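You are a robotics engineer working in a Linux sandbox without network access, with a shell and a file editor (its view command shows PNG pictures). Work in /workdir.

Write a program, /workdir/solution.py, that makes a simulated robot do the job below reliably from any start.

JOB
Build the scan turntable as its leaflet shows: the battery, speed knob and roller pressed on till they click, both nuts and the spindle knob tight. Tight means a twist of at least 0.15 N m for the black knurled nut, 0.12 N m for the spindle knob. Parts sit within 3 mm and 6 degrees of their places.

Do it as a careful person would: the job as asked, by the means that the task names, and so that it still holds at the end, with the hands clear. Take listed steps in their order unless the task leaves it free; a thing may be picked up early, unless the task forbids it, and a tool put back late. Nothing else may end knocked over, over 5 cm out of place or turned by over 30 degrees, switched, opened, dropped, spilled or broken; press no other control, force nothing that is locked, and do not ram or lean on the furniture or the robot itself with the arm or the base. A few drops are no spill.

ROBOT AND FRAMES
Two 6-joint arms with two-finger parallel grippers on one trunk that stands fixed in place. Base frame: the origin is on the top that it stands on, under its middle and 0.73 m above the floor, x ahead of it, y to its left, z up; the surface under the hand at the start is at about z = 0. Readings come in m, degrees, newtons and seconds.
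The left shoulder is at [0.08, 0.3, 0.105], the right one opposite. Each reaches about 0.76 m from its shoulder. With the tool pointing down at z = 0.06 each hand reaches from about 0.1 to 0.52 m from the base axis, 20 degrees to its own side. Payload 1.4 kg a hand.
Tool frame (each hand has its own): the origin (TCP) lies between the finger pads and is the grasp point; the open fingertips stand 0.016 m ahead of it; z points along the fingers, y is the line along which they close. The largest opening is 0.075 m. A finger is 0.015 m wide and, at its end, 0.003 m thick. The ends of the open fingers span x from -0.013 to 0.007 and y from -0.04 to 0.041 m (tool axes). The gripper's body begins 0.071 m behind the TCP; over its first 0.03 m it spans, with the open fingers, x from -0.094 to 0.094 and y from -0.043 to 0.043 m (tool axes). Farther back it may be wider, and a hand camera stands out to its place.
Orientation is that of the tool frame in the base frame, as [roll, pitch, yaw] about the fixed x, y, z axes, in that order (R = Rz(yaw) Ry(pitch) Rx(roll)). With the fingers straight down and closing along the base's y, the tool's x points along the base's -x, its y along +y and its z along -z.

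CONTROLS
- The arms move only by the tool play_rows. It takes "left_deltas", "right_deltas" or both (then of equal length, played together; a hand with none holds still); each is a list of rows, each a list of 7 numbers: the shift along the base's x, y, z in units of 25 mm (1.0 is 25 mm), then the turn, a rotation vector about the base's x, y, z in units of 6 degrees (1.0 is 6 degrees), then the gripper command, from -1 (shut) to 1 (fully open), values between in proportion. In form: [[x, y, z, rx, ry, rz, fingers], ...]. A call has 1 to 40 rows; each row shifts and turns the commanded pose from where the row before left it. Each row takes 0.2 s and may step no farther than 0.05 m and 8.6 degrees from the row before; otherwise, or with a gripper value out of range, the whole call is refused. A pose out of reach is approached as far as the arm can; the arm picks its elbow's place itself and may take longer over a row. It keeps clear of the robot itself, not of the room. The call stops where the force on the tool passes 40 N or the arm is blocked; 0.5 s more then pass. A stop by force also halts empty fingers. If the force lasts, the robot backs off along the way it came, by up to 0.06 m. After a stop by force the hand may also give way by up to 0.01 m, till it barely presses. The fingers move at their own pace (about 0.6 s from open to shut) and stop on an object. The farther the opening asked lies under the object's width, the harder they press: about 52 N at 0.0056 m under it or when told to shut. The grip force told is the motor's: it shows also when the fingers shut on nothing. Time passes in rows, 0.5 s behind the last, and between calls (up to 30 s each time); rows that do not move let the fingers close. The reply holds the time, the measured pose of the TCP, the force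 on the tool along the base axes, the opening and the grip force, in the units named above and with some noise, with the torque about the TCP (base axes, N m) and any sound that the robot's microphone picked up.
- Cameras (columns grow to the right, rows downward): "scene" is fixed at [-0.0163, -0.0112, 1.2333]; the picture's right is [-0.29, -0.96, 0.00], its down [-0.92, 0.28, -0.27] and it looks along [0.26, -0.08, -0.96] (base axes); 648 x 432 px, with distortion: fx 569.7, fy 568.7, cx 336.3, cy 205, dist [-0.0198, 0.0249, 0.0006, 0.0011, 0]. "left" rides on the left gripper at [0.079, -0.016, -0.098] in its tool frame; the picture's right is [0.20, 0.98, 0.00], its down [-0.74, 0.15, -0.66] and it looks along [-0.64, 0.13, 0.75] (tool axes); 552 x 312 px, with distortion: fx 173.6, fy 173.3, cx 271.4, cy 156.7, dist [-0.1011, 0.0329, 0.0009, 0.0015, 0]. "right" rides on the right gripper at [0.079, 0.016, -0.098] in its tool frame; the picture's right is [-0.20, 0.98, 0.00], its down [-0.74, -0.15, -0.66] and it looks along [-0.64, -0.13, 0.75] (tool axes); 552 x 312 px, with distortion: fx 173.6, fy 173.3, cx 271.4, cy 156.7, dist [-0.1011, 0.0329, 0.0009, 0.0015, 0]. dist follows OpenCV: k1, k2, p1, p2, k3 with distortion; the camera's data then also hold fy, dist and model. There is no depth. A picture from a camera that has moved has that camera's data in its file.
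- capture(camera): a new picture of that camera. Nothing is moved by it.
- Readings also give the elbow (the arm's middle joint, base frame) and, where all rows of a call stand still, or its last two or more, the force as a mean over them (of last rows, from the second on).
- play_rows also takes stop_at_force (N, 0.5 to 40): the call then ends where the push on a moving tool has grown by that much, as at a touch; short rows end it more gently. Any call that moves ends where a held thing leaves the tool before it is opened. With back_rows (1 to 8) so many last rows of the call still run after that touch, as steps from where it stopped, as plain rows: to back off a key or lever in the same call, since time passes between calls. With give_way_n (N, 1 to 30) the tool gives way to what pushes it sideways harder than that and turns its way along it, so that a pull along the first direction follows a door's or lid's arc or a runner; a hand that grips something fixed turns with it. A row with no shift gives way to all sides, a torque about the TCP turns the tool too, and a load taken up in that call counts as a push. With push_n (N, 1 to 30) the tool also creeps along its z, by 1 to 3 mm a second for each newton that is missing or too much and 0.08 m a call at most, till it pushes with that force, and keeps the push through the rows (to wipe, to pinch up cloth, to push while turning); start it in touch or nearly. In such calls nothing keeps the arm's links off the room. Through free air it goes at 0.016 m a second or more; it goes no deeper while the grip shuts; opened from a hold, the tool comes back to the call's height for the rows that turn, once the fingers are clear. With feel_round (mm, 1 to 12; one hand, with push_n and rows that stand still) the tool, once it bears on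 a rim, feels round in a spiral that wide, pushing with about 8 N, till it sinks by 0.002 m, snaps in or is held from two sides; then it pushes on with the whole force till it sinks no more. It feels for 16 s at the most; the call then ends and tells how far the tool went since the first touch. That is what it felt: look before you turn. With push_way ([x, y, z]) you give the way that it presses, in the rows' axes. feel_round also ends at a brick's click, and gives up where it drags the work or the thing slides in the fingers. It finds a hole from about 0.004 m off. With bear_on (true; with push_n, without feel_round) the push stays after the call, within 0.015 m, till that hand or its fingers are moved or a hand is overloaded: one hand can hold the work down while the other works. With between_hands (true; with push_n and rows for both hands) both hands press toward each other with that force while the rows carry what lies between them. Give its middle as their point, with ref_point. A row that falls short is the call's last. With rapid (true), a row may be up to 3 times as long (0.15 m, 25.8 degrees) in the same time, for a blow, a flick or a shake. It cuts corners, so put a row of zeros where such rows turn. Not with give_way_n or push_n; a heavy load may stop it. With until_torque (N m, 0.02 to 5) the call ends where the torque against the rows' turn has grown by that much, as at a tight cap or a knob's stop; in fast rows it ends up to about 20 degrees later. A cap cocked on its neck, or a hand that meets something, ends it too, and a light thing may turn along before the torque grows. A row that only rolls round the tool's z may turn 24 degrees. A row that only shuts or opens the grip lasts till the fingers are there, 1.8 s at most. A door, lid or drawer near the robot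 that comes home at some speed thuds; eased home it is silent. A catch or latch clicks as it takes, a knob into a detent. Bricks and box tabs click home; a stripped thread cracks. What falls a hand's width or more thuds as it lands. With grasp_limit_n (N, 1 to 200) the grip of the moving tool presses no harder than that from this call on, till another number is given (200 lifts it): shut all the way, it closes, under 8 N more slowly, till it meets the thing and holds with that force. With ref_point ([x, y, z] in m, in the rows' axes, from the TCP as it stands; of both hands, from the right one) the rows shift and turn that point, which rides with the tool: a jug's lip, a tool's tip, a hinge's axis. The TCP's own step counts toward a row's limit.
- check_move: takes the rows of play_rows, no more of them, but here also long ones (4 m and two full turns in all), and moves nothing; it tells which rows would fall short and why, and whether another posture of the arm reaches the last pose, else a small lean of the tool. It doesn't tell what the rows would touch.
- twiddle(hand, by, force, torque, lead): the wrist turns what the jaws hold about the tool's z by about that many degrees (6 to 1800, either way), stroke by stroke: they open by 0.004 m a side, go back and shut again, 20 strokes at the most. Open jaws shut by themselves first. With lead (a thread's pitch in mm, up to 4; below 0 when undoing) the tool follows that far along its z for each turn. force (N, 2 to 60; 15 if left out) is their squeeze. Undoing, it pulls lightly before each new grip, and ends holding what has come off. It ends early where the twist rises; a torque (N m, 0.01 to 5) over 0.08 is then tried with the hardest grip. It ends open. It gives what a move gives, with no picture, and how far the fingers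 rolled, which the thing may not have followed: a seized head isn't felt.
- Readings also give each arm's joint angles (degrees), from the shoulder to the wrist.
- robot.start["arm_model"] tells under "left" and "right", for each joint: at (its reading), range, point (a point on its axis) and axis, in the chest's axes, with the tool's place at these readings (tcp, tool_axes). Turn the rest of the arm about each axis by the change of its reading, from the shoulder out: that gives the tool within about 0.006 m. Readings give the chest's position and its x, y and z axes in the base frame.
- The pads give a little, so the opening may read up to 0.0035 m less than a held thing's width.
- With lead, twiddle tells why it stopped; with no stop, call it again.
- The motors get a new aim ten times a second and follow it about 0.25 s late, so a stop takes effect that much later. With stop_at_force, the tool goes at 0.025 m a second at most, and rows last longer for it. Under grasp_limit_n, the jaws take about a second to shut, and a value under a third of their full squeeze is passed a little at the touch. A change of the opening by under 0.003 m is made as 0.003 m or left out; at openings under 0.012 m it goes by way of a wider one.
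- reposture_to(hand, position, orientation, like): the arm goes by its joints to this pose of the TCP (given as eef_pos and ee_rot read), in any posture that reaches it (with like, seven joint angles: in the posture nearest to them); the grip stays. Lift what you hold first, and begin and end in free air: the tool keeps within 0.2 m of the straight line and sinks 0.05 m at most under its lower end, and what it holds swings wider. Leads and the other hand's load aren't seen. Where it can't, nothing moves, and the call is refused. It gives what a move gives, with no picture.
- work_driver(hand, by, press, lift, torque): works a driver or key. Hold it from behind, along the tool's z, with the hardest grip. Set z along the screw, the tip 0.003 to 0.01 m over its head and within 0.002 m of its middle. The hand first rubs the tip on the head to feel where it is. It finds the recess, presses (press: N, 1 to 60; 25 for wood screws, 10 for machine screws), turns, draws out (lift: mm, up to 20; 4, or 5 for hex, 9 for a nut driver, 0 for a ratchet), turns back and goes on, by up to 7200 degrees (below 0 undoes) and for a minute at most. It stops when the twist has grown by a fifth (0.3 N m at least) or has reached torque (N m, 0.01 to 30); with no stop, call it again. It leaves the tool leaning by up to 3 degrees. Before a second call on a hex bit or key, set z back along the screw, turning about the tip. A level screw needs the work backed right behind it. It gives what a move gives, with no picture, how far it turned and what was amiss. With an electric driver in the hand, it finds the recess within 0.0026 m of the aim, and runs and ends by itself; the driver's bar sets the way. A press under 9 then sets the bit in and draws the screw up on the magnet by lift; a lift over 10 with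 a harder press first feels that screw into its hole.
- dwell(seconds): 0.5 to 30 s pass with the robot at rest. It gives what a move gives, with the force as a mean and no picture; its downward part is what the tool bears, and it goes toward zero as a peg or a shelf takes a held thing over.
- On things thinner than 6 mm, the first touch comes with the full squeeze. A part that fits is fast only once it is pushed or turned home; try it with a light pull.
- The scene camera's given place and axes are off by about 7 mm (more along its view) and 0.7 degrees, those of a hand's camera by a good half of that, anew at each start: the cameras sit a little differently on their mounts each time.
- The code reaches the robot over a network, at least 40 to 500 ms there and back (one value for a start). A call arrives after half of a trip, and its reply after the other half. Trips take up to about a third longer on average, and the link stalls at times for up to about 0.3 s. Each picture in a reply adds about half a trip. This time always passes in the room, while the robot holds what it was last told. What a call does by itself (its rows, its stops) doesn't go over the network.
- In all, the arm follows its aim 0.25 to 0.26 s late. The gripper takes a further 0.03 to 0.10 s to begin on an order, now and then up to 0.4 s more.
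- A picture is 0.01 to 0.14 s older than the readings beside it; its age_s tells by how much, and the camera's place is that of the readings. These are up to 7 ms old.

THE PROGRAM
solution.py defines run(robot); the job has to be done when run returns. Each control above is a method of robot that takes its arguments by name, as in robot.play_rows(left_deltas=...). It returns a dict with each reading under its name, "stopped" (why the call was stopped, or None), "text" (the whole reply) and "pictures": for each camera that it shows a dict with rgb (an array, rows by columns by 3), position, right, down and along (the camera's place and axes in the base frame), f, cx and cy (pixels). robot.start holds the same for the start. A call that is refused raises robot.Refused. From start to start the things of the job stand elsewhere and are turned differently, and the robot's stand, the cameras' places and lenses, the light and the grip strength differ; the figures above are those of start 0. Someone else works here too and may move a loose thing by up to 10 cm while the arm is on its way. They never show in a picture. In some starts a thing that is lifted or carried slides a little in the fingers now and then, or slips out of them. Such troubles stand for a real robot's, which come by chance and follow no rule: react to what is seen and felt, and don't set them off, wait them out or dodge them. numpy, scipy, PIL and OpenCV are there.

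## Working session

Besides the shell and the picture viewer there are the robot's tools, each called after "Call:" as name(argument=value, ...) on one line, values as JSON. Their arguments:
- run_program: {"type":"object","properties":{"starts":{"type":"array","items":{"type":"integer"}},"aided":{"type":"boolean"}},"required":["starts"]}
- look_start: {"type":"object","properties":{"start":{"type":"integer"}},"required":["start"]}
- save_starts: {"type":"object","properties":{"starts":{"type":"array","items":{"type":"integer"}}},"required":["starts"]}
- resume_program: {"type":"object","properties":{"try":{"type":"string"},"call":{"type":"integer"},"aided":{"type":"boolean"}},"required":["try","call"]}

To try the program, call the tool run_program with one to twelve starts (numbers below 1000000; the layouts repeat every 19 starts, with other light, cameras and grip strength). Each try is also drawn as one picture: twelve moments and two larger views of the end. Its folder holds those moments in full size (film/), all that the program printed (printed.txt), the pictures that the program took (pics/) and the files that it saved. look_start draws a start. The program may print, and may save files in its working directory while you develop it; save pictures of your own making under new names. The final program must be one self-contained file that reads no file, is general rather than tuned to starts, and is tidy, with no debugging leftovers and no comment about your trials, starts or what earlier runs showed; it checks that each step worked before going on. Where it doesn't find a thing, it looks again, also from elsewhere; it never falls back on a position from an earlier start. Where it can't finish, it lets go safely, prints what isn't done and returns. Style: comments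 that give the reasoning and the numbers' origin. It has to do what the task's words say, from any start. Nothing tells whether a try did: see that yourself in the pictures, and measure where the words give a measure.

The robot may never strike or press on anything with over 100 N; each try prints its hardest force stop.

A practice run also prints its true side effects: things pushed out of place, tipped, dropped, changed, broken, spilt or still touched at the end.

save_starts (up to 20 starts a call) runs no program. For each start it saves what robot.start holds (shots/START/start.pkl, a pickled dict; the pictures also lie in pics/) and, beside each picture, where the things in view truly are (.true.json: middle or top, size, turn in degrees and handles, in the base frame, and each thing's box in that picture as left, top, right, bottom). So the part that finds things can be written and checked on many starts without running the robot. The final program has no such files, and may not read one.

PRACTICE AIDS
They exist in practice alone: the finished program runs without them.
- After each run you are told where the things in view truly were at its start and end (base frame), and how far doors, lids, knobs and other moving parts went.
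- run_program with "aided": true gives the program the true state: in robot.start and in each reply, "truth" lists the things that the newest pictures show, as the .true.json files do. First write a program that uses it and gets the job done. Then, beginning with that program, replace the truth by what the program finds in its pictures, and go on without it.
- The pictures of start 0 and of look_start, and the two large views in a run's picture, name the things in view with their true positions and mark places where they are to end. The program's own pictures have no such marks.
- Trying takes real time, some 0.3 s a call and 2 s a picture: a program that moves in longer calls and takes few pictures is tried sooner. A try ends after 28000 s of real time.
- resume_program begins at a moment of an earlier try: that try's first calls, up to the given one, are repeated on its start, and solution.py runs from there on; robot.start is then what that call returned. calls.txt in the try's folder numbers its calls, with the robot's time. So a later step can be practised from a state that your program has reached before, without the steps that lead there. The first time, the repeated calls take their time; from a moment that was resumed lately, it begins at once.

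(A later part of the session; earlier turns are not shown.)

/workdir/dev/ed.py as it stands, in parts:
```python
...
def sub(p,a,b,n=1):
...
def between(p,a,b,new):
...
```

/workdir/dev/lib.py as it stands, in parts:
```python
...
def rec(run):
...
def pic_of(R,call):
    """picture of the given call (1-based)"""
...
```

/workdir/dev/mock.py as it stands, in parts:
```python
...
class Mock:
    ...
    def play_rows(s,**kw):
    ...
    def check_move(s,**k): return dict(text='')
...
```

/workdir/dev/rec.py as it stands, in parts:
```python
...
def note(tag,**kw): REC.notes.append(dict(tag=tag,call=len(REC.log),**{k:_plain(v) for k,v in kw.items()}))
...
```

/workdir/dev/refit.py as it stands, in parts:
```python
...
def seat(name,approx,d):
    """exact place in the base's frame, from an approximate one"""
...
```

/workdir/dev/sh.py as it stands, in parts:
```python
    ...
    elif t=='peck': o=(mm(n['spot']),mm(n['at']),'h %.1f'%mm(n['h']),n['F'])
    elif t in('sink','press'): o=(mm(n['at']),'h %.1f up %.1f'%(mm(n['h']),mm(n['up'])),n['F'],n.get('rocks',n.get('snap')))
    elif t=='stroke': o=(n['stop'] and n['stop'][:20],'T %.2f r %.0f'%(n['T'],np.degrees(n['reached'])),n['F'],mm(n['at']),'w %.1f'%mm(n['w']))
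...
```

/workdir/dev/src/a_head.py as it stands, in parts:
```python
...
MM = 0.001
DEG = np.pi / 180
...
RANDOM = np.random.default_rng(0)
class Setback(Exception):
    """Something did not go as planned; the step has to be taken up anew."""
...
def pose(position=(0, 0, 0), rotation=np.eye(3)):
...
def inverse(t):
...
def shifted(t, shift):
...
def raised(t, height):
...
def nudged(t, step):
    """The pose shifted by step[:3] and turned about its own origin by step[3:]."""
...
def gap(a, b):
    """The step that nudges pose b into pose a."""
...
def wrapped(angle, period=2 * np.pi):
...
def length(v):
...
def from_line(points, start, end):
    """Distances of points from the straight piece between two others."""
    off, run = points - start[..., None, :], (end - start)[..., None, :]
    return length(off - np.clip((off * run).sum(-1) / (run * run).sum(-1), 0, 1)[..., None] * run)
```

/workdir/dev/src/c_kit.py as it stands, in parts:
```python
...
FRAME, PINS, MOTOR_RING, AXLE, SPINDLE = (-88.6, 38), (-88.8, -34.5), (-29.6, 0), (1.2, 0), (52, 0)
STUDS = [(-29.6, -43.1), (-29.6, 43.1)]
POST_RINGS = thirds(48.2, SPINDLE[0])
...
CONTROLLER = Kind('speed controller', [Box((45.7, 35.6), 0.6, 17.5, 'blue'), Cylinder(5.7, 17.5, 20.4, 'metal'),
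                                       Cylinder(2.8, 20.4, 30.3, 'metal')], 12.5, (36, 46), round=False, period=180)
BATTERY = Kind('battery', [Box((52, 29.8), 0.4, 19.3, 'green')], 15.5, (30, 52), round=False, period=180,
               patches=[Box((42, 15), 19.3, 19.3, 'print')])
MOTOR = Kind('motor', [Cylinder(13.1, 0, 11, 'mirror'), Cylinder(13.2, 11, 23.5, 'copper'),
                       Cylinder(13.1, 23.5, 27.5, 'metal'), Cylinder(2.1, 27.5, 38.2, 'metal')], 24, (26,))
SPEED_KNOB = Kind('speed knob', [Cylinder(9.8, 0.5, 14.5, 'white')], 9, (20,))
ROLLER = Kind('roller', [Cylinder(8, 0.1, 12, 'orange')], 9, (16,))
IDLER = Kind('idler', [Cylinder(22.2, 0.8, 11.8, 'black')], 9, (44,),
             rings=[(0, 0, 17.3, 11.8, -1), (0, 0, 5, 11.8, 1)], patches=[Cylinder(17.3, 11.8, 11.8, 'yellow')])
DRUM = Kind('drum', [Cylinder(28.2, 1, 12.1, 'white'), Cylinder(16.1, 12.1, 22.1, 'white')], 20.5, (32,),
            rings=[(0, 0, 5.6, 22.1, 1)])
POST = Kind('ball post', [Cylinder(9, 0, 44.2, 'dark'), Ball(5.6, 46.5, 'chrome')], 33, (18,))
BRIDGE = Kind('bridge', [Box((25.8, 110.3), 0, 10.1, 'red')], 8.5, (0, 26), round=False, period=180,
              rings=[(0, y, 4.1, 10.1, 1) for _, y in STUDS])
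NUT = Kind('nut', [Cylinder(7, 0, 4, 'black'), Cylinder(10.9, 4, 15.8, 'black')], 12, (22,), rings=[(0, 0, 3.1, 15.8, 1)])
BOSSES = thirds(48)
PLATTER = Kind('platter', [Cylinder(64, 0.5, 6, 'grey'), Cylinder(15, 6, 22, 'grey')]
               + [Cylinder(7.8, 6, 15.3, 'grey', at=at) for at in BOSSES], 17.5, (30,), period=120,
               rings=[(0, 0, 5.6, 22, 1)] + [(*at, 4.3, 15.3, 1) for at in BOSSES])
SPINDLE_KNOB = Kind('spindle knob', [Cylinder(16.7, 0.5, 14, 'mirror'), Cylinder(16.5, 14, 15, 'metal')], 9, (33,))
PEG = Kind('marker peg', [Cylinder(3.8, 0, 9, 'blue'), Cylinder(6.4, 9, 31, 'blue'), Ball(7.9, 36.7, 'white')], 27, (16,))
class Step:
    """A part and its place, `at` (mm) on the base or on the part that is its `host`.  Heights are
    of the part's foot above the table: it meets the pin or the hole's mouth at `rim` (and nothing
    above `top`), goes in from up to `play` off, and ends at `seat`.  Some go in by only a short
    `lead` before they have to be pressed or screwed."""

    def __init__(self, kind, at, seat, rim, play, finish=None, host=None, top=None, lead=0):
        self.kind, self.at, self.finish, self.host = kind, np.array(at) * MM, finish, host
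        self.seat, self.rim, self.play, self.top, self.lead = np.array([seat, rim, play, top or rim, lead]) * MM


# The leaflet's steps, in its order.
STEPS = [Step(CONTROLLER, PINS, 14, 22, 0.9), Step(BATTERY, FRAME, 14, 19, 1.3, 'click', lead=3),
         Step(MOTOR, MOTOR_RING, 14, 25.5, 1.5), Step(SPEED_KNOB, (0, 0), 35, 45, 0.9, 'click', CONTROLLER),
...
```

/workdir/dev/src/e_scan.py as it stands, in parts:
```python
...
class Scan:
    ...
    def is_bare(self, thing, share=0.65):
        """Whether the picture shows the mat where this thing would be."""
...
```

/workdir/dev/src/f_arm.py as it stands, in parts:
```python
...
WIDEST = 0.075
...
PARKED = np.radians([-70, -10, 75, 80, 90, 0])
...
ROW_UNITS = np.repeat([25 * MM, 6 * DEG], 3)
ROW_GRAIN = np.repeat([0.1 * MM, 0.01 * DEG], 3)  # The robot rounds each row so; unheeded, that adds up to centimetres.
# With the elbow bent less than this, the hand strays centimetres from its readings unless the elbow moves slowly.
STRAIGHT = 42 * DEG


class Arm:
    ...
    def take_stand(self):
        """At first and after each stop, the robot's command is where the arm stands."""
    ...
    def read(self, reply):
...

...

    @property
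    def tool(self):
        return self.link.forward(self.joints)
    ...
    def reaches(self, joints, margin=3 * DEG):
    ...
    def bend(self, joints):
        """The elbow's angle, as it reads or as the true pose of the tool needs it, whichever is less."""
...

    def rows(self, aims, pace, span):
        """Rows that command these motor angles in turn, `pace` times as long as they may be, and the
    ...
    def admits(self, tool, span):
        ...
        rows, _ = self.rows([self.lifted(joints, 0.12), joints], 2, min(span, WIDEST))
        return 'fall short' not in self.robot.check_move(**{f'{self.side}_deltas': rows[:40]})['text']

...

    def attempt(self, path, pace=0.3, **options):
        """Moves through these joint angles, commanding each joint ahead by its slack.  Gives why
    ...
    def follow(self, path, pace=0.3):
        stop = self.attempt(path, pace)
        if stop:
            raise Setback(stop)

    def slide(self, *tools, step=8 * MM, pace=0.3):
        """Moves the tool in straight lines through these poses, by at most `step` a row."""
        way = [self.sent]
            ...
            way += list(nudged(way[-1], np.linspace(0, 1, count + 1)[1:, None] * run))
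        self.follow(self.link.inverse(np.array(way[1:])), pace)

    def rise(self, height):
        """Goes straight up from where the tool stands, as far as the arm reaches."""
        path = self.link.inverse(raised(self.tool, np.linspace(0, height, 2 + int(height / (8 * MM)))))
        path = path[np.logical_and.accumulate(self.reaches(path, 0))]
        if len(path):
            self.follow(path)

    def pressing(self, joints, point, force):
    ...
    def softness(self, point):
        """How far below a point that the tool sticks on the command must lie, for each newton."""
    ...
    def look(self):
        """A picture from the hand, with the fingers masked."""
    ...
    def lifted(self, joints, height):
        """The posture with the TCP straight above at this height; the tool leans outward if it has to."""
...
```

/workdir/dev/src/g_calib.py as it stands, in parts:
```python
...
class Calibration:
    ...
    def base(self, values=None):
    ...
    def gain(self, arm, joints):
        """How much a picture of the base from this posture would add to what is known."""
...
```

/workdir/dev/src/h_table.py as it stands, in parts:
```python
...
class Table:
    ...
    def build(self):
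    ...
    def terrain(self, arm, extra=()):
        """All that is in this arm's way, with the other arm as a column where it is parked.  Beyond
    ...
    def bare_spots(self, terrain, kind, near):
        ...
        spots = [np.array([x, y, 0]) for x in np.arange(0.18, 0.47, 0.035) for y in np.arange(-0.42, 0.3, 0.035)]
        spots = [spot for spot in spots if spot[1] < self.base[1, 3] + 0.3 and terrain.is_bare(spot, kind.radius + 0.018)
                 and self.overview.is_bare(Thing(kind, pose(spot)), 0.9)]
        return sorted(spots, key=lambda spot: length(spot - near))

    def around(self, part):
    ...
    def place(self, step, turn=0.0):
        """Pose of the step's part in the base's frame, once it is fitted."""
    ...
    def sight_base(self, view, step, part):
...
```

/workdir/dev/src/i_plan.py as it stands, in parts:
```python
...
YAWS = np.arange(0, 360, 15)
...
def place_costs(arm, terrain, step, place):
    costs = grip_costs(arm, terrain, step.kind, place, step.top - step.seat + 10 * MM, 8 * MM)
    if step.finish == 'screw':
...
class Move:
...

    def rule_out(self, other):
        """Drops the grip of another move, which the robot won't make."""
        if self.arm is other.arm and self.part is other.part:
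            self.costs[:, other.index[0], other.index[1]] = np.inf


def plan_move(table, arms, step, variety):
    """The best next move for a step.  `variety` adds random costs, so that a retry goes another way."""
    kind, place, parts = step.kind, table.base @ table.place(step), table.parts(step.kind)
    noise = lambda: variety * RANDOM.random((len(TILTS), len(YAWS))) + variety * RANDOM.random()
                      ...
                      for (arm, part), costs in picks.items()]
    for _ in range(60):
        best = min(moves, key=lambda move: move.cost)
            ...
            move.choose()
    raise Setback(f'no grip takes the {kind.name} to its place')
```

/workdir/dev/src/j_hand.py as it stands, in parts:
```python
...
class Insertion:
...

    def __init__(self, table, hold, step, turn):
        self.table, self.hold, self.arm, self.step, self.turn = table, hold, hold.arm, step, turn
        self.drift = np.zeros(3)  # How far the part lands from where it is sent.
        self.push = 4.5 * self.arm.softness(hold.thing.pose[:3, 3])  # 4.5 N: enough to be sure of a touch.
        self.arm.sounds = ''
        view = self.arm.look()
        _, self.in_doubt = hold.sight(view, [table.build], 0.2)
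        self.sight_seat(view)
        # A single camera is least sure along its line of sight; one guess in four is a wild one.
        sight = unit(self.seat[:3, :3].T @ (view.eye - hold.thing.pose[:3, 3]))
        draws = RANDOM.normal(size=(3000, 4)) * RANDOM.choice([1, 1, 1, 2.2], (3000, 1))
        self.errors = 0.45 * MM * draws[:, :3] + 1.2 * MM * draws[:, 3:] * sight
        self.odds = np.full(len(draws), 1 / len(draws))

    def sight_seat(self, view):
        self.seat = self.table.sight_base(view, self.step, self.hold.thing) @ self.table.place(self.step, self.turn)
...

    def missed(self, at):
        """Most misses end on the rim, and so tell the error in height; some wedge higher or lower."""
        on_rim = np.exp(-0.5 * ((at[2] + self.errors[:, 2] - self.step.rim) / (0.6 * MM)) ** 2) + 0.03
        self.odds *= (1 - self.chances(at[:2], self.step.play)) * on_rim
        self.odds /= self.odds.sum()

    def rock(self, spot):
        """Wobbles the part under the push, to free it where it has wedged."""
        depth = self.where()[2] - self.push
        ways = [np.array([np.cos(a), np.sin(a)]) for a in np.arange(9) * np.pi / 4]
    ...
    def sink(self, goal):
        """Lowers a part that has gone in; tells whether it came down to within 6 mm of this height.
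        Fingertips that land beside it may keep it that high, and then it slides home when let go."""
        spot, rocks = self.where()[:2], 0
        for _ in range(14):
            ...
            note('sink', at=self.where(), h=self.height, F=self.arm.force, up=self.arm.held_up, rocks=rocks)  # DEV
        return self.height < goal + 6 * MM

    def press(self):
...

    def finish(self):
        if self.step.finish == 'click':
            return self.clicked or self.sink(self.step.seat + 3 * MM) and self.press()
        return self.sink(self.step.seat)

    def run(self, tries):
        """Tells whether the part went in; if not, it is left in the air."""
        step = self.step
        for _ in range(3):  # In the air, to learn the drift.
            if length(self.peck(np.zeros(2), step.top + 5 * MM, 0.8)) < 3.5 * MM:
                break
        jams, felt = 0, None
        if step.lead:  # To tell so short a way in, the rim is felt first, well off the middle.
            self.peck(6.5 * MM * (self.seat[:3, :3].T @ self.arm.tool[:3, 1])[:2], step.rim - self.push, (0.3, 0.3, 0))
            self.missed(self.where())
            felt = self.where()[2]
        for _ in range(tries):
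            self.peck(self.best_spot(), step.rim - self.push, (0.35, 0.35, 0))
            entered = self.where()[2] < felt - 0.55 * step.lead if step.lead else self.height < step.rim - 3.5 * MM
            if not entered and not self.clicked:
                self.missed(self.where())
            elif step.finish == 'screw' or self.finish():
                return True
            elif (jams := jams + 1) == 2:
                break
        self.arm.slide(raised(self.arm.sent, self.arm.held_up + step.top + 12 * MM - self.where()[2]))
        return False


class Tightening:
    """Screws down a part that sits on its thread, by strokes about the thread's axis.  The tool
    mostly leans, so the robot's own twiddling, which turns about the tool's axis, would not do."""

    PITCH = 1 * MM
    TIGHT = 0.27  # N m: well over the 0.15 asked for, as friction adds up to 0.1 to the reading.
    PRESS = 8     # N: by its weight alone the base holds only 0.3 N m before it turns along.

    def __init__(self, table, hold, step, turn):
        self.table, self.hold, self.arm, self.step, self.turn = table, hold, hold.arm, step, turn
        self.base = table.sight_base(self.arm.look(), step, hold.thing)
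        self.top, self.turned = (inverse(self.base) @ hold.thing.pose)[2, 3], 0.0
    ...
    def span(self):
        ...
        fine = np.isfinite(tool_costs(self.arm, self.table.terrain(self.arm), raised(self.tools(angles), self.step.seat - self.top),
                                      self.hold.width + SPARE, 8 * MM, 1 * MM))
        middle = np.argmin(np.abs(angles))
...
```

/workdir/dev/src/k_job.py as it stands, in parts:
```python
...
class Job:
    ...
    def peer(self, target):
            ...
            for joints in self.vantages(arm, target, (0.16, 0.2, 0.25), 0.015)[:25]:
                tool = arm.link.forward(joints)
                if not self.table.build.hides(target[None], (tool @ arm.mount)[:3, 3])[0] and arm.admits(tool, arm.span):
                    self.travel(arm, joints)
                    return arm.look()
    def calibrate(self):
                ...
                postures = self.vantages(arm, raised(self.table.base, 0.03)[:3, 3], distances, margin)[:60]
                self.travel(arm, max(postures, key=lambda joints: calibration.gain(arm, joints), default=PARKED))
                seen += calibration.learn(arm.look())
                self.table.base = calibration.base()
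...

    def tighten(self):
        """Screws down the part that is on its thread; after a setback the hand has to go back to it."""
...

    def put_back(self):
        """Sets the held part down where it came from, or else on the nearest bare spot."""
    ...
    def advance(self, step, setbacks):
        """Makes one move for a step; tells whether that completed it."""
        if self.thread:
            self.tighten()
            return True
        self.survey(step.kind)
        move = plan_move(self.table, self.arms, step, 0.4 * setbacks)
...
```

```bash
cd /workdir/dev; cat ed.py; cat build.py; cat > p1.py <<'EOF'
from ed import *
# ---- A: the robot's own body
between('f_arm','    def rows(self, aims, pace, span):','    def attempt(self','''    def course(self, aims, pace):
        """Motor angles for the rows that lead through these aims, `pace` times as long as they may be.
        A fast move ends softly, or the arm would swing in the next picture."""
        course = [self.aim]
        for aim in aims:
            ends = self.motors.forward(np.linspace(course[-1], aim, 9))
            steps = 8 * gap(ends[1:], ends[:-1])
            count = max(length(steps[:, :3]).max() / 0.046, length(steps[:, 3:]).max() / (8.2 * DEG),
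                        np.abs(aim - course[-1]).max() / (9 * DEG)) / pace
            course += list(np.linspace(course[-1], aim, max(1, int(np.ceil(count))) + 1)[1:])
        counts = 1 + np.abs(np.diff(np.minimum(self.bend(np.array(course)), STRAIGHT))) // (1.5 * DEG)
        course[1:] = [aim for a, b, count in zip(course, course[1:], counts) for aim in np.linspace(a, b, int(count) + 1)[1:]]
        while np.abs(course[-1] - course[-2])[:4].max() > 2 * DEG:
            course.insert(-1, (course[-2] + course[-1]) / 2)
        return np.array(course[1:])

    def rows(self, course, span):
        """A row for each of these motor angles, and the command after them."""
        rows, command = [], self.command
        for tool in self.motors.forward(course):
            step = np.round(gap(tool, command) / ROW_GRAIN) * ROW_GRAIN
            command = nudged(command, step)
            rows.append([*map(float, step / ROW_UNITS), 2 * span / WIDEST - 1])
        return rows, command

    def admits(self, joints, span, margin=10 * MM):
        """Asks the robot whether it would let the hand come down into this posture, and this far to
        each side on the way, or finds that too near its body."""
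        sides = margin * np.array([[1, 0, 0], [0, 1, 0], [-1, 0, 0], [0, -1, 0]])
        stages = [self.lifted(joints, height) for height in (0.12, 0.08, 0.05, 0)]
        near = self.link.inverse(shifted(self.link.forward(np.array(stages))[:, None], sides)).reshape(-1, 6)
        course = np.vstack([np.linspace(self.aim, stages[0], 18)[1:], near[self.reaches(near) & (near[:, 2] > 20 * DEG)]])
        return 'would meet' not in self.robot.check_move(**{f'{self.side}_deltas': self.rows(course, span)[0]})['text']

    def drive(self, aims, pace, **options):
        """Gives why the robot stopped short of the last of these motor angles, or None."""
        rows, command = self.rows(self.course(aims, pace), self.span)
        for first in range(0, len(rows), 40):
            reply = self.robot.play_rows(**{f'{self.side}_deltas': rows[first:first + 40]}, **options)
            self.read(reply)
            if reply['stopped'] or OUT_OF_REACH in reply['text']:
                self.take_stand()
                return reply['stopped'] or OUT_OF_REACH
        self.command, self.aim = command, aims[-1]
        return None

''')
sub('f_arm','STRAIGHT = 42 * DEG\n',"STRAIGHT = 42 * DEG\nOUT_OF_REACH = 'out of reach'\n")
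sub('f_arm','''        stop = self.attempt(path, pace)
        if stop:
            raise Setback(stop)
''','''        way = np.vstack([self.goal, path])
        stop = self.attempt(path, pace)
        if stop == OUT_OF_REACH:  # Too near the robot's body, where only the way back is sure to be free.
            self.attempt(way[np.argmin(from_line(self.joints[None], way[:-1], way[1:]))::-1], pace)
        if stop:
            raise Setback(stop)
''')
sub('a_head',"/ (run * run).sum(-1), 0, 1)","/ ((run * run).sum(-1) + 1e-12), 0, 1)")
sub('f_arm','''        """Moves the tool in straight lines through these poses, by at most `step` a row."""''','''        """Moves the tool in straight lines through these poses, by at most `step` a row.  At the end
        of the arm's reach, the way is cut short where it would stretch the elbow."""''')
sub('f_arm','''        self.follow(self.link.inverse(np.array(way[1:])), pace)
''','''        path = self.link.inverse(np.array(way[1:]))
        self.follow(np.vstack([path[:-1][path[:-1, 2] > 15 * DEG], path[-1]]), pace)
''')
sub('f_arm','''        """Goes straight up from where the tool stands, as far as the arm reaches."""''','''        """Goes straight up from where the tool stands, as far as the arm can."""''')
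sub('f_arm','''        path = path[np.logical_and.accumulate(self.reaches(path, 0))]
        if len(path):
            self.follow(path)
''','''        path = path[np.logical_and.accumulate(self.reaches(path, 0) & (path[:, 2] > 15 * DEG))]
        stop = len(path) and self.attempt(path)
        if stop and stop != OUT_OF_REACH:
            raise Setback(stop)
''')
between('i_plan','    def rule_out(self, other):','def plan_move','''    def rule_out(self, other):
        """Drops the grip of another move, which the robot won't make, and doubts those near it."""
        if self.arm is other.arm and self.part is other.part:
            tilt, yaw = other.index
            apart = np.hypot((TILTS[:, None] - TILTS[tilt]) / 12, wrapped(YAWS - YAWS[yaw], 360) / 30)
            self.costs = self.costs + np.where(apart > 0, 0.5 * np.exp(-apart ** 2), np.inf)


''')
between('i_plan','    for _ in range(60):',"    raise Setback(f'no grip",'''    for margin in 10 * MM, 2 * MM:
        left = [copy.copy(move) for move in moves]
        for _ in range(60):
            best = min(left, key=lambda move: move.cost)
            if not np.isfinite(best.cost):
                break
            if best.arm.admits(best.arm.link.inverse(best.part.pose @ best.grip), min(best.width + SPARE, WIDEST), margin):
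                return best
            for move in left:
                move.rule_out(best)
            for move in left:
                move.choose()
''')
sub('k_job','''                tool = arm.link.forward(joints)
                if not self.table.build.hides(target[None], (tool @ arm.mount)[:3, 3])[0] and arm.admits(tool, arm.span):
''','''                eye = (arm.link.forward(joints) @ arm.mount)[:3, 3]
                if not self.table.build.hides(target[None], eye)[0] and arm.admits(joints, arm.span):
''')
sub('k_job','''                self.travel(arm, max(postures, key=lambda joints: calibration.gain(arm, joints), default=PARKED))
''','''                postures = sorted(postures, key=lambda joints: -calibration.gain(arm, joints))
                self.travel(arm, next((joints for joints in postures if arm.admits(joints, arm.span)), PARKED))
''')
sub('h_table','''        spots = [spot for spot in spots if spot[1] < self.base[1, 3] + 0.3 and terrain.is_bare(spot, kind.radius + 0.018)
                 and self.overview.is_bare(Thing(kind, pose(spot)), 0.9)]
''','''        spots = [spot for spot in spots if spot[1] < self.base[1, 3] + 0.3 and terrain.is_bare(spot, kind.radius + 0.018)
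                 and all(length((spot - arm.link.points[0])[:2]) > 0.17 for arm in self.arms)
                 and self.overview.is_bare(Thing(kind, pose(spot)), 0.9)]
''')
# ---- B: room above a thread
sub('i_plan','step.top - step.seat + 10 * MM, 8 * MM)','step.top - step.seat + 13 * MM, 8 * MM)')
sub('j_hand','self.hold.width + SPARE, 8 * MM, 1 * MM))','self.hold.width + SPARE, self.top - self.step.seat + 12 * MM, 1 * MM))')
# ---- C: insertion
sub('c_kit','''    of the part's foot above the table: it meets the pin or the hole's mouth at `rim` (and nothing
    above `top`), goes in from up to `play` off, and ends at `seat`.  Some go in by only a short
    `lead` before they have to be pressed or screwed."""

    def __init__(self, kind, at, seat, rim, play, finish=None, host=None, top=None, lead=0):
        self.kind, self.at, self.finish, self.host = kind, np.array(at) * MM, finish, host
        self.seat, self.rim, self.play, self.top, self.lead = np.array([seat, rim, play, top or rim, lead]) * MM
''','''    of the part's foot above the table: it meets nothing above `top`, is reckoned at `rim` when it
    bears on the pin or the hole's mouth, goes in from up to `play` off, and ends at `seat`.  Some
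    go in by only a short `lead` before they have to be pressed or screwed."""

    def __init__(self, kind, at, top, rim, seat, play, finish=None, host=None, lead=0):
        self.kind, self.at, self.finish, self.host = kind, np.array(at) * MM, finish, host
        self.top, self.rim, self.seat, self.play, self.lead = np.array([top, rim, seat, play, lead]) * MM
''')
between('c_kit','STEPS = [','KINDS = ','''STEPS = [Step(CONTROLLER, PINS, 22, 21.2, 14, 0.9),
         Step(BATTERY, FRAME, 19, 17.2, 14, 1.3, 'click', lead=3),
         Step(MOTOR, MOTOR_RING, 25.5, 23.5, 14, 1.5),
         Step(SPEED_KNOB, (0, 0), 45, 44, 35, 0.9, 'click', CONTROLLER),
         Step(ROLLER, (0, 0), 53, 52, 44, 0.9, 'click', MOTOR),
         Step(IDLER, AXLE, 61.5, 60.4, 44, 1.1),
         Step(DRUM, SPINDLE, 97, 87, 44, 1.3),
         *[Step(POST, at, 25.5, 23.9, 14, 1.2) for at in POST_RINGS],
         Step(BRIDGE, MOTOR_RING, 77, 75.8, 58, 1.5),
         *[Step(NUT, at, 77, 76.3, 68, 1.5, 'screw', lead=2.8) for at in STUDS],
         Step(PLATTER, SPINDLE, 97, 87, 66, 1.3),
         Step(SPINDLE_KNOB, SPINDLE, 97, 96.7, 89.5, 1.5, 'screw', lead=2),
         *[Step(PEG, at, 81.5, 79.6, 72, 1.0, host=PLATTER) for at in BOSSES]]
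''')
sub('j_hand','''        self.push = 4.5 * self.arm.softness(hold.thing.pose[:3, 3])  # 4.5 N: enough to be sure of a touch.
''','''        # 4.5 N are enough to be sure of a touch, and 5.5 mm to be sure that the part has gone in.
        self.push = max(4.5 * self.arm.softness(hold.thing.pose[:3, 3]), 5.5 * MM)
''')
sub('j_hand','''        # A single camera is least sure along its line of sight; one guess in four is a wild one.''','''        # A single camera is least sure along its line of sight; some guesses are wild ones.''')
sub('j_hand','''        draws = RANDOM.normal(size=(3000, 4)) * RANDOM.choice([1, 1, 1, 2.2], (3000, 1))
        self.errors = 0.45 * MM * draws[:, :3] + 1.2 * MM * draws[:, 3:] * sight
''','''        draws = RANDOM.normal(size=(6000, 4)) * RANDOM.choice([1, 1, 1, 2, 3], (6000, 1))
        self.errors = np.array([0.5, 0.5, 0.6]) * MM * draws[:, :3] + 0.9 * MM * draws[:, 3:] * sight
''')
between('j_hand','    def missed(self, at):','    def rock(','''    def missed(self, at):
        """Most misses end on the rim, and so tell the error in height; near ones may wedge a little lower."""
        below = self.step.rim - at[2] - self.errors[:, 2]
        near = 0.6 * self.chances(at[:2], self.step.play + 1 * MM)
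        ending = (1 - near) * np.exp(-0.5 * (below / (0.45 * MM)) ** 2) + 0.3 * near * (np.abs(below - 1.7 * MM) < 1.7 * MM)
        self.odds *= (1 - self.chances(at[:2], self.step.play)) * (ending + 0.02)
        self.odds /= self.odds.sum()

''')
sub('j_hand','''        """Lowers a part that has gone in; tells whether it came down to within 6 mm of this height.
        Fingertips that land beside it may keep it that high, and then it slides home when let go."""
''','''        """Lowers a part that has gone in to this height."""
''')
sub('j_hand','''        return self.height < goal + 6 * MM
''','')
between('j_hand','    def finish(self):','class Tightening','''    def finish(self):
        """Takes a part home that has gone in; tells whether it got there.  Fingertips that land beside
        it may hold it up a little, and then it slides home when let go."""
        step = self.step
        if step.finish != 'click':
            self.sink(step.seat)
            return self.height < step.seat + min(0.35 * (step.rim - step.seat), 6 * MM)
        if not self.clicked:
            self.sink(step.seat + 3 * MM)
        return self.clicked or self.press()

    def feel_rim(self):
        """The height that the part is reckoned at when set on well off the middle.  On one side it may slip off."""
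        across, rests = 5.5 * MM * (self.seat[:3, :3].T @ self.arm.tool[:3, 1])[:2], []
        for side in 1, -1:
            self.peck(side * across, self.step.rim - self.push, (0.3, 0.3, 0))
            rests.append(self.where())
        highest = max(rests, key=lambda rest: rest[2])
        self.missed(highest)
        return highest[2]

    def run(self, tries):
        """Tells whether the part went in; if not, it is left in the air."""
        step, jams = self.step, 0
        for _ in range(3):  # In the air, to learn the drift.
            if length(self.peck(np.zeros(2), step.top + 5 * MM, 0.8)) < 3.5 * MM:
                break
        felt = self.feel_rim() if step.lead else 0.0  # So short a way in can only be told from that.
        for _ in range(tries):
            self.peck(self.best_spot(), step.rim - self.push, (0.35, 0.35, 0))
            rest = self.where()
            felt = max(felt, rest[2])
            if not step.lead and 1.2 * MM < step.rim - self.height < 3.5 * MM:
                self.rock(rest[:2])
                note('rock', at=self.where(), h=self.height, F=self.arm.force, up=self.arm.held_up, rocks=0)  # DEV
            entered = rest[2] < felt - 0.55 * step.lead if step.lead else self.height < step.rim - 3.5 * MM
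            if not entered and not self.clicked:
                self.missed(rest)
            elif step.finish == 'screw' or self.finish():
                return True
            else:
                self.missed(rest)
                if (jams := jams + 1) == 2:
                    break
        self.arm.slide(raised(self.arm.sent, self.arm.held_up + step.top + 12 * MM - self.where()[2]))
        return False


''')
sub('sh',"","") if 0 else None
EOF
python p1.py; sed -i "s/elif t in('sink','press')/elif t in('sink','press','rock')/" sh.py; cat mock.py
```

```text
import glob
def _p(p): return '/workdir/dev/'+(p if p.endswith('.py') else 'src/'+p+'.py')
def sub(p,a,b,n=1):
    p=_p(p); s=open(p).read(); assert s.count(a)>=1,(p,a); open(p,'w').write(s.replace(a,b) if n==0 else s.replace(a,b,n))
def between(p,a,b,new):
    p=_p(p); s=open(p).read(); i=s.index(a); j=s.index(b,i) if b else len(s); open(p,'w').write(s[:i]+new+s[j:])
"""build.py [extra files...] [ck file] [NAME=value] -> ../solution.py ; 'final' alone builds without the recorder and the DEV lines"""
import sys,glob,base64,zlib,re
src=''.join(open(f).read() for f in sorted(glob.glob('/workdir/dev/src/*.py')))
if sys.argv[1:]==['final']: src=''.join(l for l in src.splitlines(True) if not l.rstrip().endswith('# DEV'))
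else:
    ck=[f for f in sys.argv[1:] if f.endswith('.pkl')]
    src+=''.join('\n\n'+open('/workdir/dev/'+f).read() for f in sys.argv[1:] if f.endswith('.py'))+open('/workdir/dev/rec.py').read()
    src+=''.join(a+'\n' for a in sys.argv[1:] if '=' in a)
    src+='STATE=%r\nBASECALL=%d\n'%((base64.b64encode(zlib.compress(open(ck[0],'rb').read())),int(re.findall(r'ck_(\d+)',ck[0])[0])) if ck else (None,0))
compile(src,'solution.py','exec'); open('/workdir/solution.py','w').write(src); print(len(src.splitlines()),'lines')
"""kinematic stand-in with perfect sight, to catch crashes and planning gaps before a real run"""
import os; os.environ['OMP_NUM_THREADS']='1'; os.environ['OPENBLAS_NUM_THREADS']='1'
import sys,pickle,json,glob,numpy as np
sys.path.insert(0,'/workdir'); import importlib; S=importlib.import_module('solution')
class F:
    def __init__(s,view,shape,guess,doubt,*a,**k): s.pose,s.doubt,s.match,s.count=guess,doubt,.9,100
S.Fit=S.search_fit=F; S.Calibration.learn=lambda s,v:True; S.checkpoint=lambda o:0
def _stock(s,view):
    s.overview=type('O',(),dict(is_bare=lambda *a:True))()
    if not hasattr(s,'once'): s.once=1; s.loose=[S.Sighting(S.TNAME[t['name']],S.standing(*t['centre'][:2],np.radians(t['yaw']))) for t in M.truth if t['name'] in S.TNAME]
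def _exam(s,view,c):
    for t in s.loose: t.worth,t.doubt=1.5,np.eye(6)
S.Table.take_stock=_stock; S.Table.examine=_exam; S.find_base=lambda *a:[S.standing(*b['centre'][:2],np.radians(b['yaw'])) for b in M.truth if 'base' in b['name']][0]
S.Table.chart=lambda s,v:setattr(s,'fixtures',S.MAST.pieces+S.find_leaflets(v,s.base))
G=dict(w=0,ins=None,turn=0)
def wrap(cls,name,before):
    f=getattr(cls,name)
    def g(s,*a,**k): before(s,*a); return f(s,*a,**k)
    setattr(cls,name,g)
def on_pick(s,move):
    G.update(w=move.width-.002,ins=None,turn=0); M.truth[:]=[t for t in M.truth if np.hypot(*(np.array(t['centre'][:2])-move.part.pose[:2,3]))>.01]
wrap(S.Job,'pick',on_pick); wrap(S.Insertion,'run',lambda s,*a:G.update(ins=s,n=0)); wrap(S.Insertion,'peck',lambda s,*a:G.update(n=G['n']+1)); wrap(S.Job,'let_go',lambda s:G.update(ins=None)); wrap(S.Job,'tighten',lambda s:G.update(ins=None))
class Mock:
    Refused=ValueError
    def __init__(s,st):
        s.start=pickle.load(open(f'/workdir/shots/{st}/start.pkl','rb')); s.truth=[]
        for f in sorted(glob.glob(f'/workdir/shots/{st}/pics/*.true.json'))[::-1]: s.truth+=[t for t in json.load(open(f))['things'] if not any(t['centre']==u['centre'] for u in s.truth)]
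        b=[t for t in s.truth if 'base' in t['name']][0]; s.r=dict(s.start); s.start['truth']=[]
        for n,k in S.TNAME.items():   # the lists are cut at 16: put what is missing on free spots
            for _ in range(sum(st.kind is k for st in S.STEPS)-sum(t['name']==n for t in s.truth)):
                p=max(([x,y] for x in np.arange(.15,.45,.03) for y in np.arange(-.5,.2,.03)),key=lambda p:min(np.hypot(p[0]-t['centre'][0],p[1]-t['centre'][1])-max(t['size'][:2])*.6 for t in s.truth))
                s.truth.append(dict(name=n,centre=p+[0],yaw=0,tilt=0,foot_top_z=[0,.02],size=[.02]*3))
        s.k={d:S.Arm(s,d) for d in('left','right')}; s.T={d:a.tool for d,a in s.k.items()}
    def play_rows(s,**kw):
        s.r['heard']=None; s.r['stopped']=None
        for d in s.T:
            if d+'_deltas' not in kw: continue
            for row in kw[d+'_deltas']:
                st=np.array(row[:6])*np.repeat([.025,6*S.DEG],3); assert S.length(st[:3])<=.05 and S.length(st[3:])<=8.6*S.DEG,row
                s.T[d]=S.nudged(s.T[d],st); s.r[d+'_opening']=max(G['w'],(row[6]+1)/2*.075)
                if row[6]==-1 and 'until_torque' in kw:
                    G['turn']-=st[5]
                    if G['turn']>38: s.r['stopped']='torque grew'; break
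            T=s.T[d]; I=G['ins']; f=0
            if I:
                floor=I.step.rim if G['n']<3 else I.step.rim-.003 if I.step.finish=='screw' and not G['turn'] else I.step.seat
                pen=max(0,floor-(T@I.hold.grip)[2,3]); T=S.raised(T,pen); f=pen*600
                if f>16: s.r['heard']='snap'
            s.r[d+'_wrist_force']=[0,0,f]; s.r[d+'_ft_torque']=[0,0,.05+.5*(G['turn']>38 and 'until_torque' not in kw)]
            if s.r['stopped']: s.T[d]=T
            s.r[d+'_eef_pos']=T[:3,3]; s.r[d+'_ee_rot']=S.Rotation.from_matrix(T[:3,:3]).as_euler('xyz',degrees=True); s.r[d+'_joint angles']=np.insert(np.degrees(s.k[d].motors.inverse(T)),2,0); s.__dict__.setdefault('M',{})[d]=T
        return dict(s.r,pictures={})
    def check_move(s,**k): return dict(text='')
    def capture(s,camera):
        p=dict(s.start['pictures'][camera])
        if camera!='scene':
            C=s.M[camera]@s.k[camera].told_mount; p.update(position=C[:3,3],right=C[:3,0],down=C[:3,1],along=C[:3,2])
        return dict(pictures={camera:p},truth=s.truth)
if __name__=='__main__':
    os.chdir('/tmp'); S.SLACK=S.SLACK*0
    for st in sys.argv[1:]: print('== start',st); M=Mock(int(st)); S.run(M)
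```

```bash
cd /workdir/dev; cat > p2.py <<'EOF'
from ed import *
sub('f_arm',"return 'would meet' not in","return 'fall short' not in")
sub('i_plan','def plan_move(','''def plan_twist(table, arms, step, variety):
    """The arm and the grip with which to go on screwing down a part that has been let go."""
    costs = np.array([place_costs(arm, table.terrain(arm), step, table.base @ table.place(step)) for arm in arms])
    side, tilt, yaw = np.unravel_index(np.argmin(costs + variety * RANDOM.random(costs.shape)), costs.shape)
    return arms[side], grip_pose(step.kind, YAWS[yaw], TILTS[tilt])


def plan_move(''')
between('j_hand','''    def __init__(self, table, hold, step, turn):
        self.table, self.hold, self.arm, self.step, self.turn = table, hold, hold.arm, step, turn
        self.base = table.sight_base''','    @property\n    def place','''    def __init__(self, table, hold, step, turn):
        self.table, self.hold, self.step = table, hold, step
        self.base = table.sight_base(hold.arm.look(), step, hold.thing)
        self.top, self.turned = (inverse(self.base) @ hold.thing.pose)[2, 3], 0.0
        self.use(hold.arm, inverse(hold.grip), turn)

    def use(self, arm, grip, turn=0.0):
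        """Lays out the strokes for an arm and a grip."""
        self.arm = self.hold.arm = arm
        self.hold.grip, self.turn, self.drift = inverse(grip), turn, np.zeros(3)
        self.angles = self.span()
        if len(self.angles) < 7:
            raise Setback(f'there is no room to turn the {self.hold.kind.name}')

''')
between('k_job','    def tighten(self):','    def put_back','''    def return_to_thread(self, variety):
        """After a setback, takes a hand back over the part that was being screwed down."""
        thread = self.thread
        thread.use(*plan_twist(self.table, self.arms, thread.step, variety))
        arm, tool = thread.arm, thread.tools(0.0)
        arm.span, above = thread.hold.width + SPARE, arm.lifted(arm.link.inverse(tool), tool[2, 3] + 20 * MM)
        self.travel(arm, above)
        if not self.inspect(arm, thread.step, thread.place):
            self.thread = None
            raise Setback(f'the {thread.step.kind.name} has come off its thread')
        self.travel(arm, above)
        thread.sight()

    def tighten(self):
        thread = self.thread
        tight = thread.run()
        self.thread, self.hold = None, thread.hold
        if not tight:
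            raise Setback(f'the {thread.step.kind.name} is not on its thread')
        self.let_go()
        self.table.fitted.append(Thing(thread.step.kind, self.table.place(thread.step)))

''')
sub('k_job','''        if self.thread:
            self.tighten()
''','''        if self.thread:
            self.return_to_thread(0.4 * setbacks)
            self.tighten()
''')
EOF
python p2.py; python build.py y1.py TRIES=6; timeout 550 python mock.py 1 4 2>&1 | tail -20
```

```text
2298 lines
== start 1
54 ller l p2 m90; 79 tery l p3; 103 otor l p2 m90; 126 knob l p2; 150 ller r p2; 174 dler l p2 m90; 197 drum r p2 m90; 223 post r p2 m90; 246 post r p2 m90; 269 post r p2 m90; 292 idge r p2 m90; 315 nut r p3 s18 T0.55; 441 nut r p3 s20 T0.55; 579 tter r p2 m90; 603 knob rr p3 s18 T0.55; [751 0] route lacks 3
751  peg r p2 m90; 774  peg r p2 m90; 797  peg r p2 m90; wall 14 calls 822 sim 0
== start 4
54 ller l p2 m90; 79 tery l p3; 103 otor r p2 m90; 126 knob l p2; 150 ller l p2; 174 dler l p2 m90; 197 drum r p2 m90; 222 post r p2 m90; 245 post r p2 m90; [279 0] route lacks 5
268 post r p2 m90; [303 0] route lacks 5
292 idge r p2 m90; 315 nut r p3 s18 T0.55; 441 nut r p3 s20 T0.55; [590 0] route lacks 11
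579 tter r p2 m90; 603 knob r p3 s18 T0.55; 729  peg r p2 m90; 752  peg r p2 m90; 775  peg r p2 m90; wall 13 calls 800 sim 0
```

```bash
cd /workdir/dev; for a in "031_start23 66 85" "031_start34 238 262" "031_start35 87 105" "031_start32 337 375"; do echo == $a; python sh.py $a move ident low land setback | cut -c1-170 | grep -v "ident.*> *\(r peg\|nut\|drum\|atter\|oller\|motor\|ridge\| knob\) "; done; grep -h -i "someone\|moved" ../runs/031_start{23,34,35,32}/printed.txt | head
```

```text
== 031_start23 66 85
83 ident  post 0.85 >  post s1.77 m0.86 [ 477.1 -352.8   -0.9] d [ 1.8  3.  -0.9]
== 031_start34 238 262
241 move idler left 9.0 [ 0.2 -0.   0. ] tilt 36 [607.7  38.3  -1.3]
243 ident idler 1.96 > idler s1.87 m0.93 [608.3  37.1   1.1] d [ 0.7 -1.1  2.4]
245 land {'miss': array([ 0., -0., -0.]), 'drift': array([ 0., -0., -0.]), 'bend': array(0.7)}
246 land {'miss': array([ 0.,  0., -0.]), 'drift': array([ 0., -0., -0.]), 'bend': array(0.7)}
247 low 0.03 [608.1  37.    0.5] lean 0.2 d [-0.2 -0.1 -0.6] [-0.  0.  0.]
247 setback the idler is not between the fingers
254 move idler left 9.3 [ 0.2 -0.   0. ] tilt 36 [608.3  37.1   1.1]
256 ident idler 1.93 > idler s-0.27 m0.13 [618.9  57.8   1.3] d [10.6 20.6  0.2]
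256 setback the idler is not where it was seen
== 031_start35 87 105
90 move battery right 1.3 None tilt 18 [224.  -91.9   0. ]
92 ident ttery 0.75 > ttery s1.79 m0.95 [220.8 -90.3  -0.4] d [-3.3  1.5 -0.4]
94 land {'miss': array([ 0., -0., -0.]), 'drift': array([ 0., -0., -0.]), 'bend': array(2.2)}
95 low 0.08 [221.2 -90.7  -2.4] lean 0.2 d [ 0.4 -0.3 -2.1] [-0.  -0.1  0.1]
95 setback the battery is not between the fingers
101 move battery right 2.1 None tilt 18 [165.6 -33.7   0. ]
103 ident ttery 0.71 > ttery s1.75 m0.92 [163.6 -33.3  -0.3] d [-2.   0.4 -0.3]
105 land {'miss': array([ 0., -0., -0.]), 'drift': array([ 0., -0., -0.]), 'bend': array(2.2)}
== 031_start32 337 375
342 ident  post 0.50 >  post s1.14 m0.47 [248.1 360.4   1.5] d [  2.7 -11.1   1.5]
342 ident  post 0.43 >  post s1.30 m0.66 [278.9 433.7  -0.3] d [  4.7 -12.   -0.3]
342 ident  post 0.13 >  post s1.14 m0.47 [248.2 360.2   1.3] d [ 6.1 -5.7  1.3]
352 ident  post 0.46 >  post s0.93 m0.45 [ 570.2 -504.6   -2.4] d [-12.9  -6.   -2.4]
359 ident  post 0.00 >  post s0.83 m0.38 [268.6 438.8  -0.4] d [-11.2   4.9  -0.4]
359 ident  post 0.00 >  post s1.09 m0.49 [245.2 370.1   0.4] d [3.2 4.2 0.4]
359 ident  post 0.01 >  post s1.07 m0.48 [245.2 370.1   0.4] d [-1.4 -1.   0.4]
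365 ident  post 0.53 >  post s1.64 m0.82 [256.  445.8   0.3] d [0.2 2.5 0.3]
366 move ball post left 2.1 None tilt 18 [256.  445.8   0.3]
368 ident  post 1.62 >  post s1.18 m0.47 [258.2 446.6   0.4] d [2.2 0.7 0.1]
368 ident  post 0.10 >  post s1.17 m0.46 [258.3 446.6   0.3] d [0.6 2.2 0.3]
368 setback the ball post is not where it was seen
```

```bash
cd /workdir/dev; python sh.py 031_start32 337 440 move stock setback ident | cut -c1-420 | grep -v "ident.*> *\(r peg\|nut\|drum\|atter\|oller\|motor\|ridge\| knob\) "; python - <<'EOF'
from lib import *
R=rec('031_start32')
for c in (340,):
    for i in range(c-5,c+3):
        if R['log'][i][0]=='capture' and R['log'][i][1]['camera']=='scene':
            print(i+1,[(t['name'][-5:],t['centre'][:2]) for t in R['log'][i][2]['truth']]); v=View(pic_of(R,i+1))
im=cv2.resize(gam(v.rgb.astype(np.uint8)),None,fx=2.2,fy=2.2,interpolation=cv2.INTER_CUBIC)
mont([im,cv2.resize(gam(View(pic_of(R,368)).rgb.astype(np.uint8))[::-1,::-1],None,fx=2,fy=2)],1)
EOF
```

```text
339 stock nut197(215,-10) peg192(88,-33) rol49(200,462) bri195(511,222) peg193(256,-76) nut194(237,-152) kno45(338,385) rol33(199,404) Skn196(136,-225) pos50(245,372) pos43(274,446) pla89(399,-335) peg94(477,-449) clutter (625,355) (646,-338) (435,405)
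342 ident  post 0.50 >  post s1.14 m0.47 [248.1 360.4   1.5] d [  2.7 -11.1   1.5]
342 ident  post 0.43 >  post s1.30 m0.66 [278.9 433.7  -0.3] d [  4.7 -12.   -0.3]
342 ident  post 0.13 >  post s1.14 m0.47 [248.2 360.2   1.3] d [ 6.1 -5.7  1.3]
352 ident  post 0.46 >  post s0.93 m0.45 [ 570.2 -504.6   -2.4] d [-12.9  -6.   -2.4]
359 ident  post 0.00 >  post s0.83 m0.38 [268.6 438.8  -0.4] d [-11.2   4.9  -0.4]
359 ident  post 0.00 >  post s1.09 m0.49 [245.2 370.1   0.4] d [3.2 4.2 0.4]
359 ident  post 0.01 >  post s1.07 m0.48 [245.2 370.1   0.4] d [-1.4 -1.   0.4]
365 ident  post 0.53 >  post s1.64 m0.82 [256.  445.8   0.3] d [0.2 2.5 0.3]
366 move ball post left 2.1 None tilt 18 [256.  445.8   0.3]
368 ident  post 1.62 >  post s1.18 m0.47 [258.2 446.6   0.4] d [2.2 0.7 0.1]
368 ident  post 0.10 >  post s1.17 m0.46 [258.3 446.6   0.3] d [0.6 2.2 0.3]
368 setback the ball post is not where it was seen
373 stock nut197(215,-10) peg192(88,-33) rol0(200,462) bri195(511,222) peg193(256,-76) nut194(237,-152) kno0(338,385) rol0(199,404) Skn196(136,-225) pla193(399,-336) peg192(482,-453) pos0(583,-499) pos0(256,359) pos0(258,444) pos1(245,372) pos1(274,446) clutter (625,355) (643,-338) (435,405)
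379 ident  post 0.00 >  post s0.53 m0.22 [ 592.9 -484.3   -0.1] d [ 9.7 14.3 -0.1]
389 ident  post 0.01 >  post s1.43 m0.91 [274.6 445.7   0.1] d [-17.2  10.    0.1]
390 move ball post left 2.7 None tilt 18 [274.6 445.7   0.1]
392 ident  post 0.00 >  post s1.02 m0.47 [243.  371.6   7.2] d [-0.8  1.9  7.2]
392 setback the ball post is not where it was seen
397 stock nut197(215,-10) peg192(88,-33) rol0(200,462) bri195(511,222) peg193(256,-76) nut194(237,-152) kno0(339,379) rol0(199,404) Skn196(136,-225) pla193(399,-336) peg192(482,-453) pos0(583,-499) pos1(257,360) pos0(258,442) pos1(245,372) pos1(274,446) clutter (625,355) (641,-337) (435,405)
410 ident  post 0.01 >  post s1.33 m0.61 [265.9 464.5   1.7] d [-8.3 18.9  1.7]
413 ident  post 0.00 >  post s1.10 m0.58 [272.9 444.3   2.9] d [14.4  2.3  2.9]
413 ident  post 0.01 >  post s1.06 m0.47 [250.9 380.4  -2.5] d [ 1.4  2.2 -2.5]
413 ident  post 0.01 >  post s1.10 m0.57 [273.2 444.6   2.6] d [5.3 3.4 2.6]
416 ident  post 0.00 >  post s1.44 m0.73 [243.5 380.8   2.6] d [-6.   2.5  2.6]
417 move ball post left 2.9 None tilt 18 [243.5 380.8   2.6]
419 ident  post 1.61 >  post s1.03 m0.42 [241.7 372.8   2.8] d [-1.9 -8.   0.2]
419 ident  post 0.00 >  post s1.12 m0.55 [278.  437.3  -2. ] d [10.1 -4.  -2. ]
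419 ident  post 0.01 >  post s1.12 m0.55 [278.1 437.2  -2.2] d [-0.4 -0.2 -2.2]
419 ident  post 0.01 >  post s1.04 m0.43 [246.3 362.5   1.8] d [ 4.9 -7.3  1.8]
419 setback the ball post is not where it was seen
424 stock nut197(215,-10) peg192(88,-33) rol0(200,462) bri195(511,222) peg193(256,-76) nut194(237,-152) kno0(339,379) rol0(199,404) Skn196(136,-225) pla193(399,-336) peg186(479,-455) pos0(583,-499) pos1(245,372) pos1(274,446) clutter (625,355) (644,-338) (435,405)
430 ident  post 0.00 >  post s0.70 m0.33 [ 583.9 -512.9    0.1] d [  0.7 -14.3   0.1]
437 ident  post 0.01 >  post s1.29 m0.59 [243.6 382.2   2.1] d [-1.8 10.7  2.1]
437 ident  post 0.01 >  post s1.10 m0.50 [276.1 452.6   2.3] d [1.9 6.9 2.3]
437 ident  post 0.01 >  post s1.28 m0.57 [243.8 382.5   1.7] d [-2.4 -1.2  1.7]
339 [(' base', [0.375, -0.063]), ('oller', [0.353, 0.029]), ('motor', [0.379, -0.034]), ('wheel', [0.375, -0.065]), ('wheel', [0.368, -0.115]), (' post', [0.141, -0.37]), (' post', [0.362, -0.162]), (' post', [0.412, -0.096]), ('ridge', [0.511, 0.222]), ('atter', [0.4, -0.336]), ('r peg', [0.478, -0.452]), ('r peg', [0.089, -0.033]), ('r peg', [0.256, -0.077]), (' pack', [0.425, 0.019]), (' knob', [0.353, 0.029]), ('oller', [0.379, -0.034])]
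```

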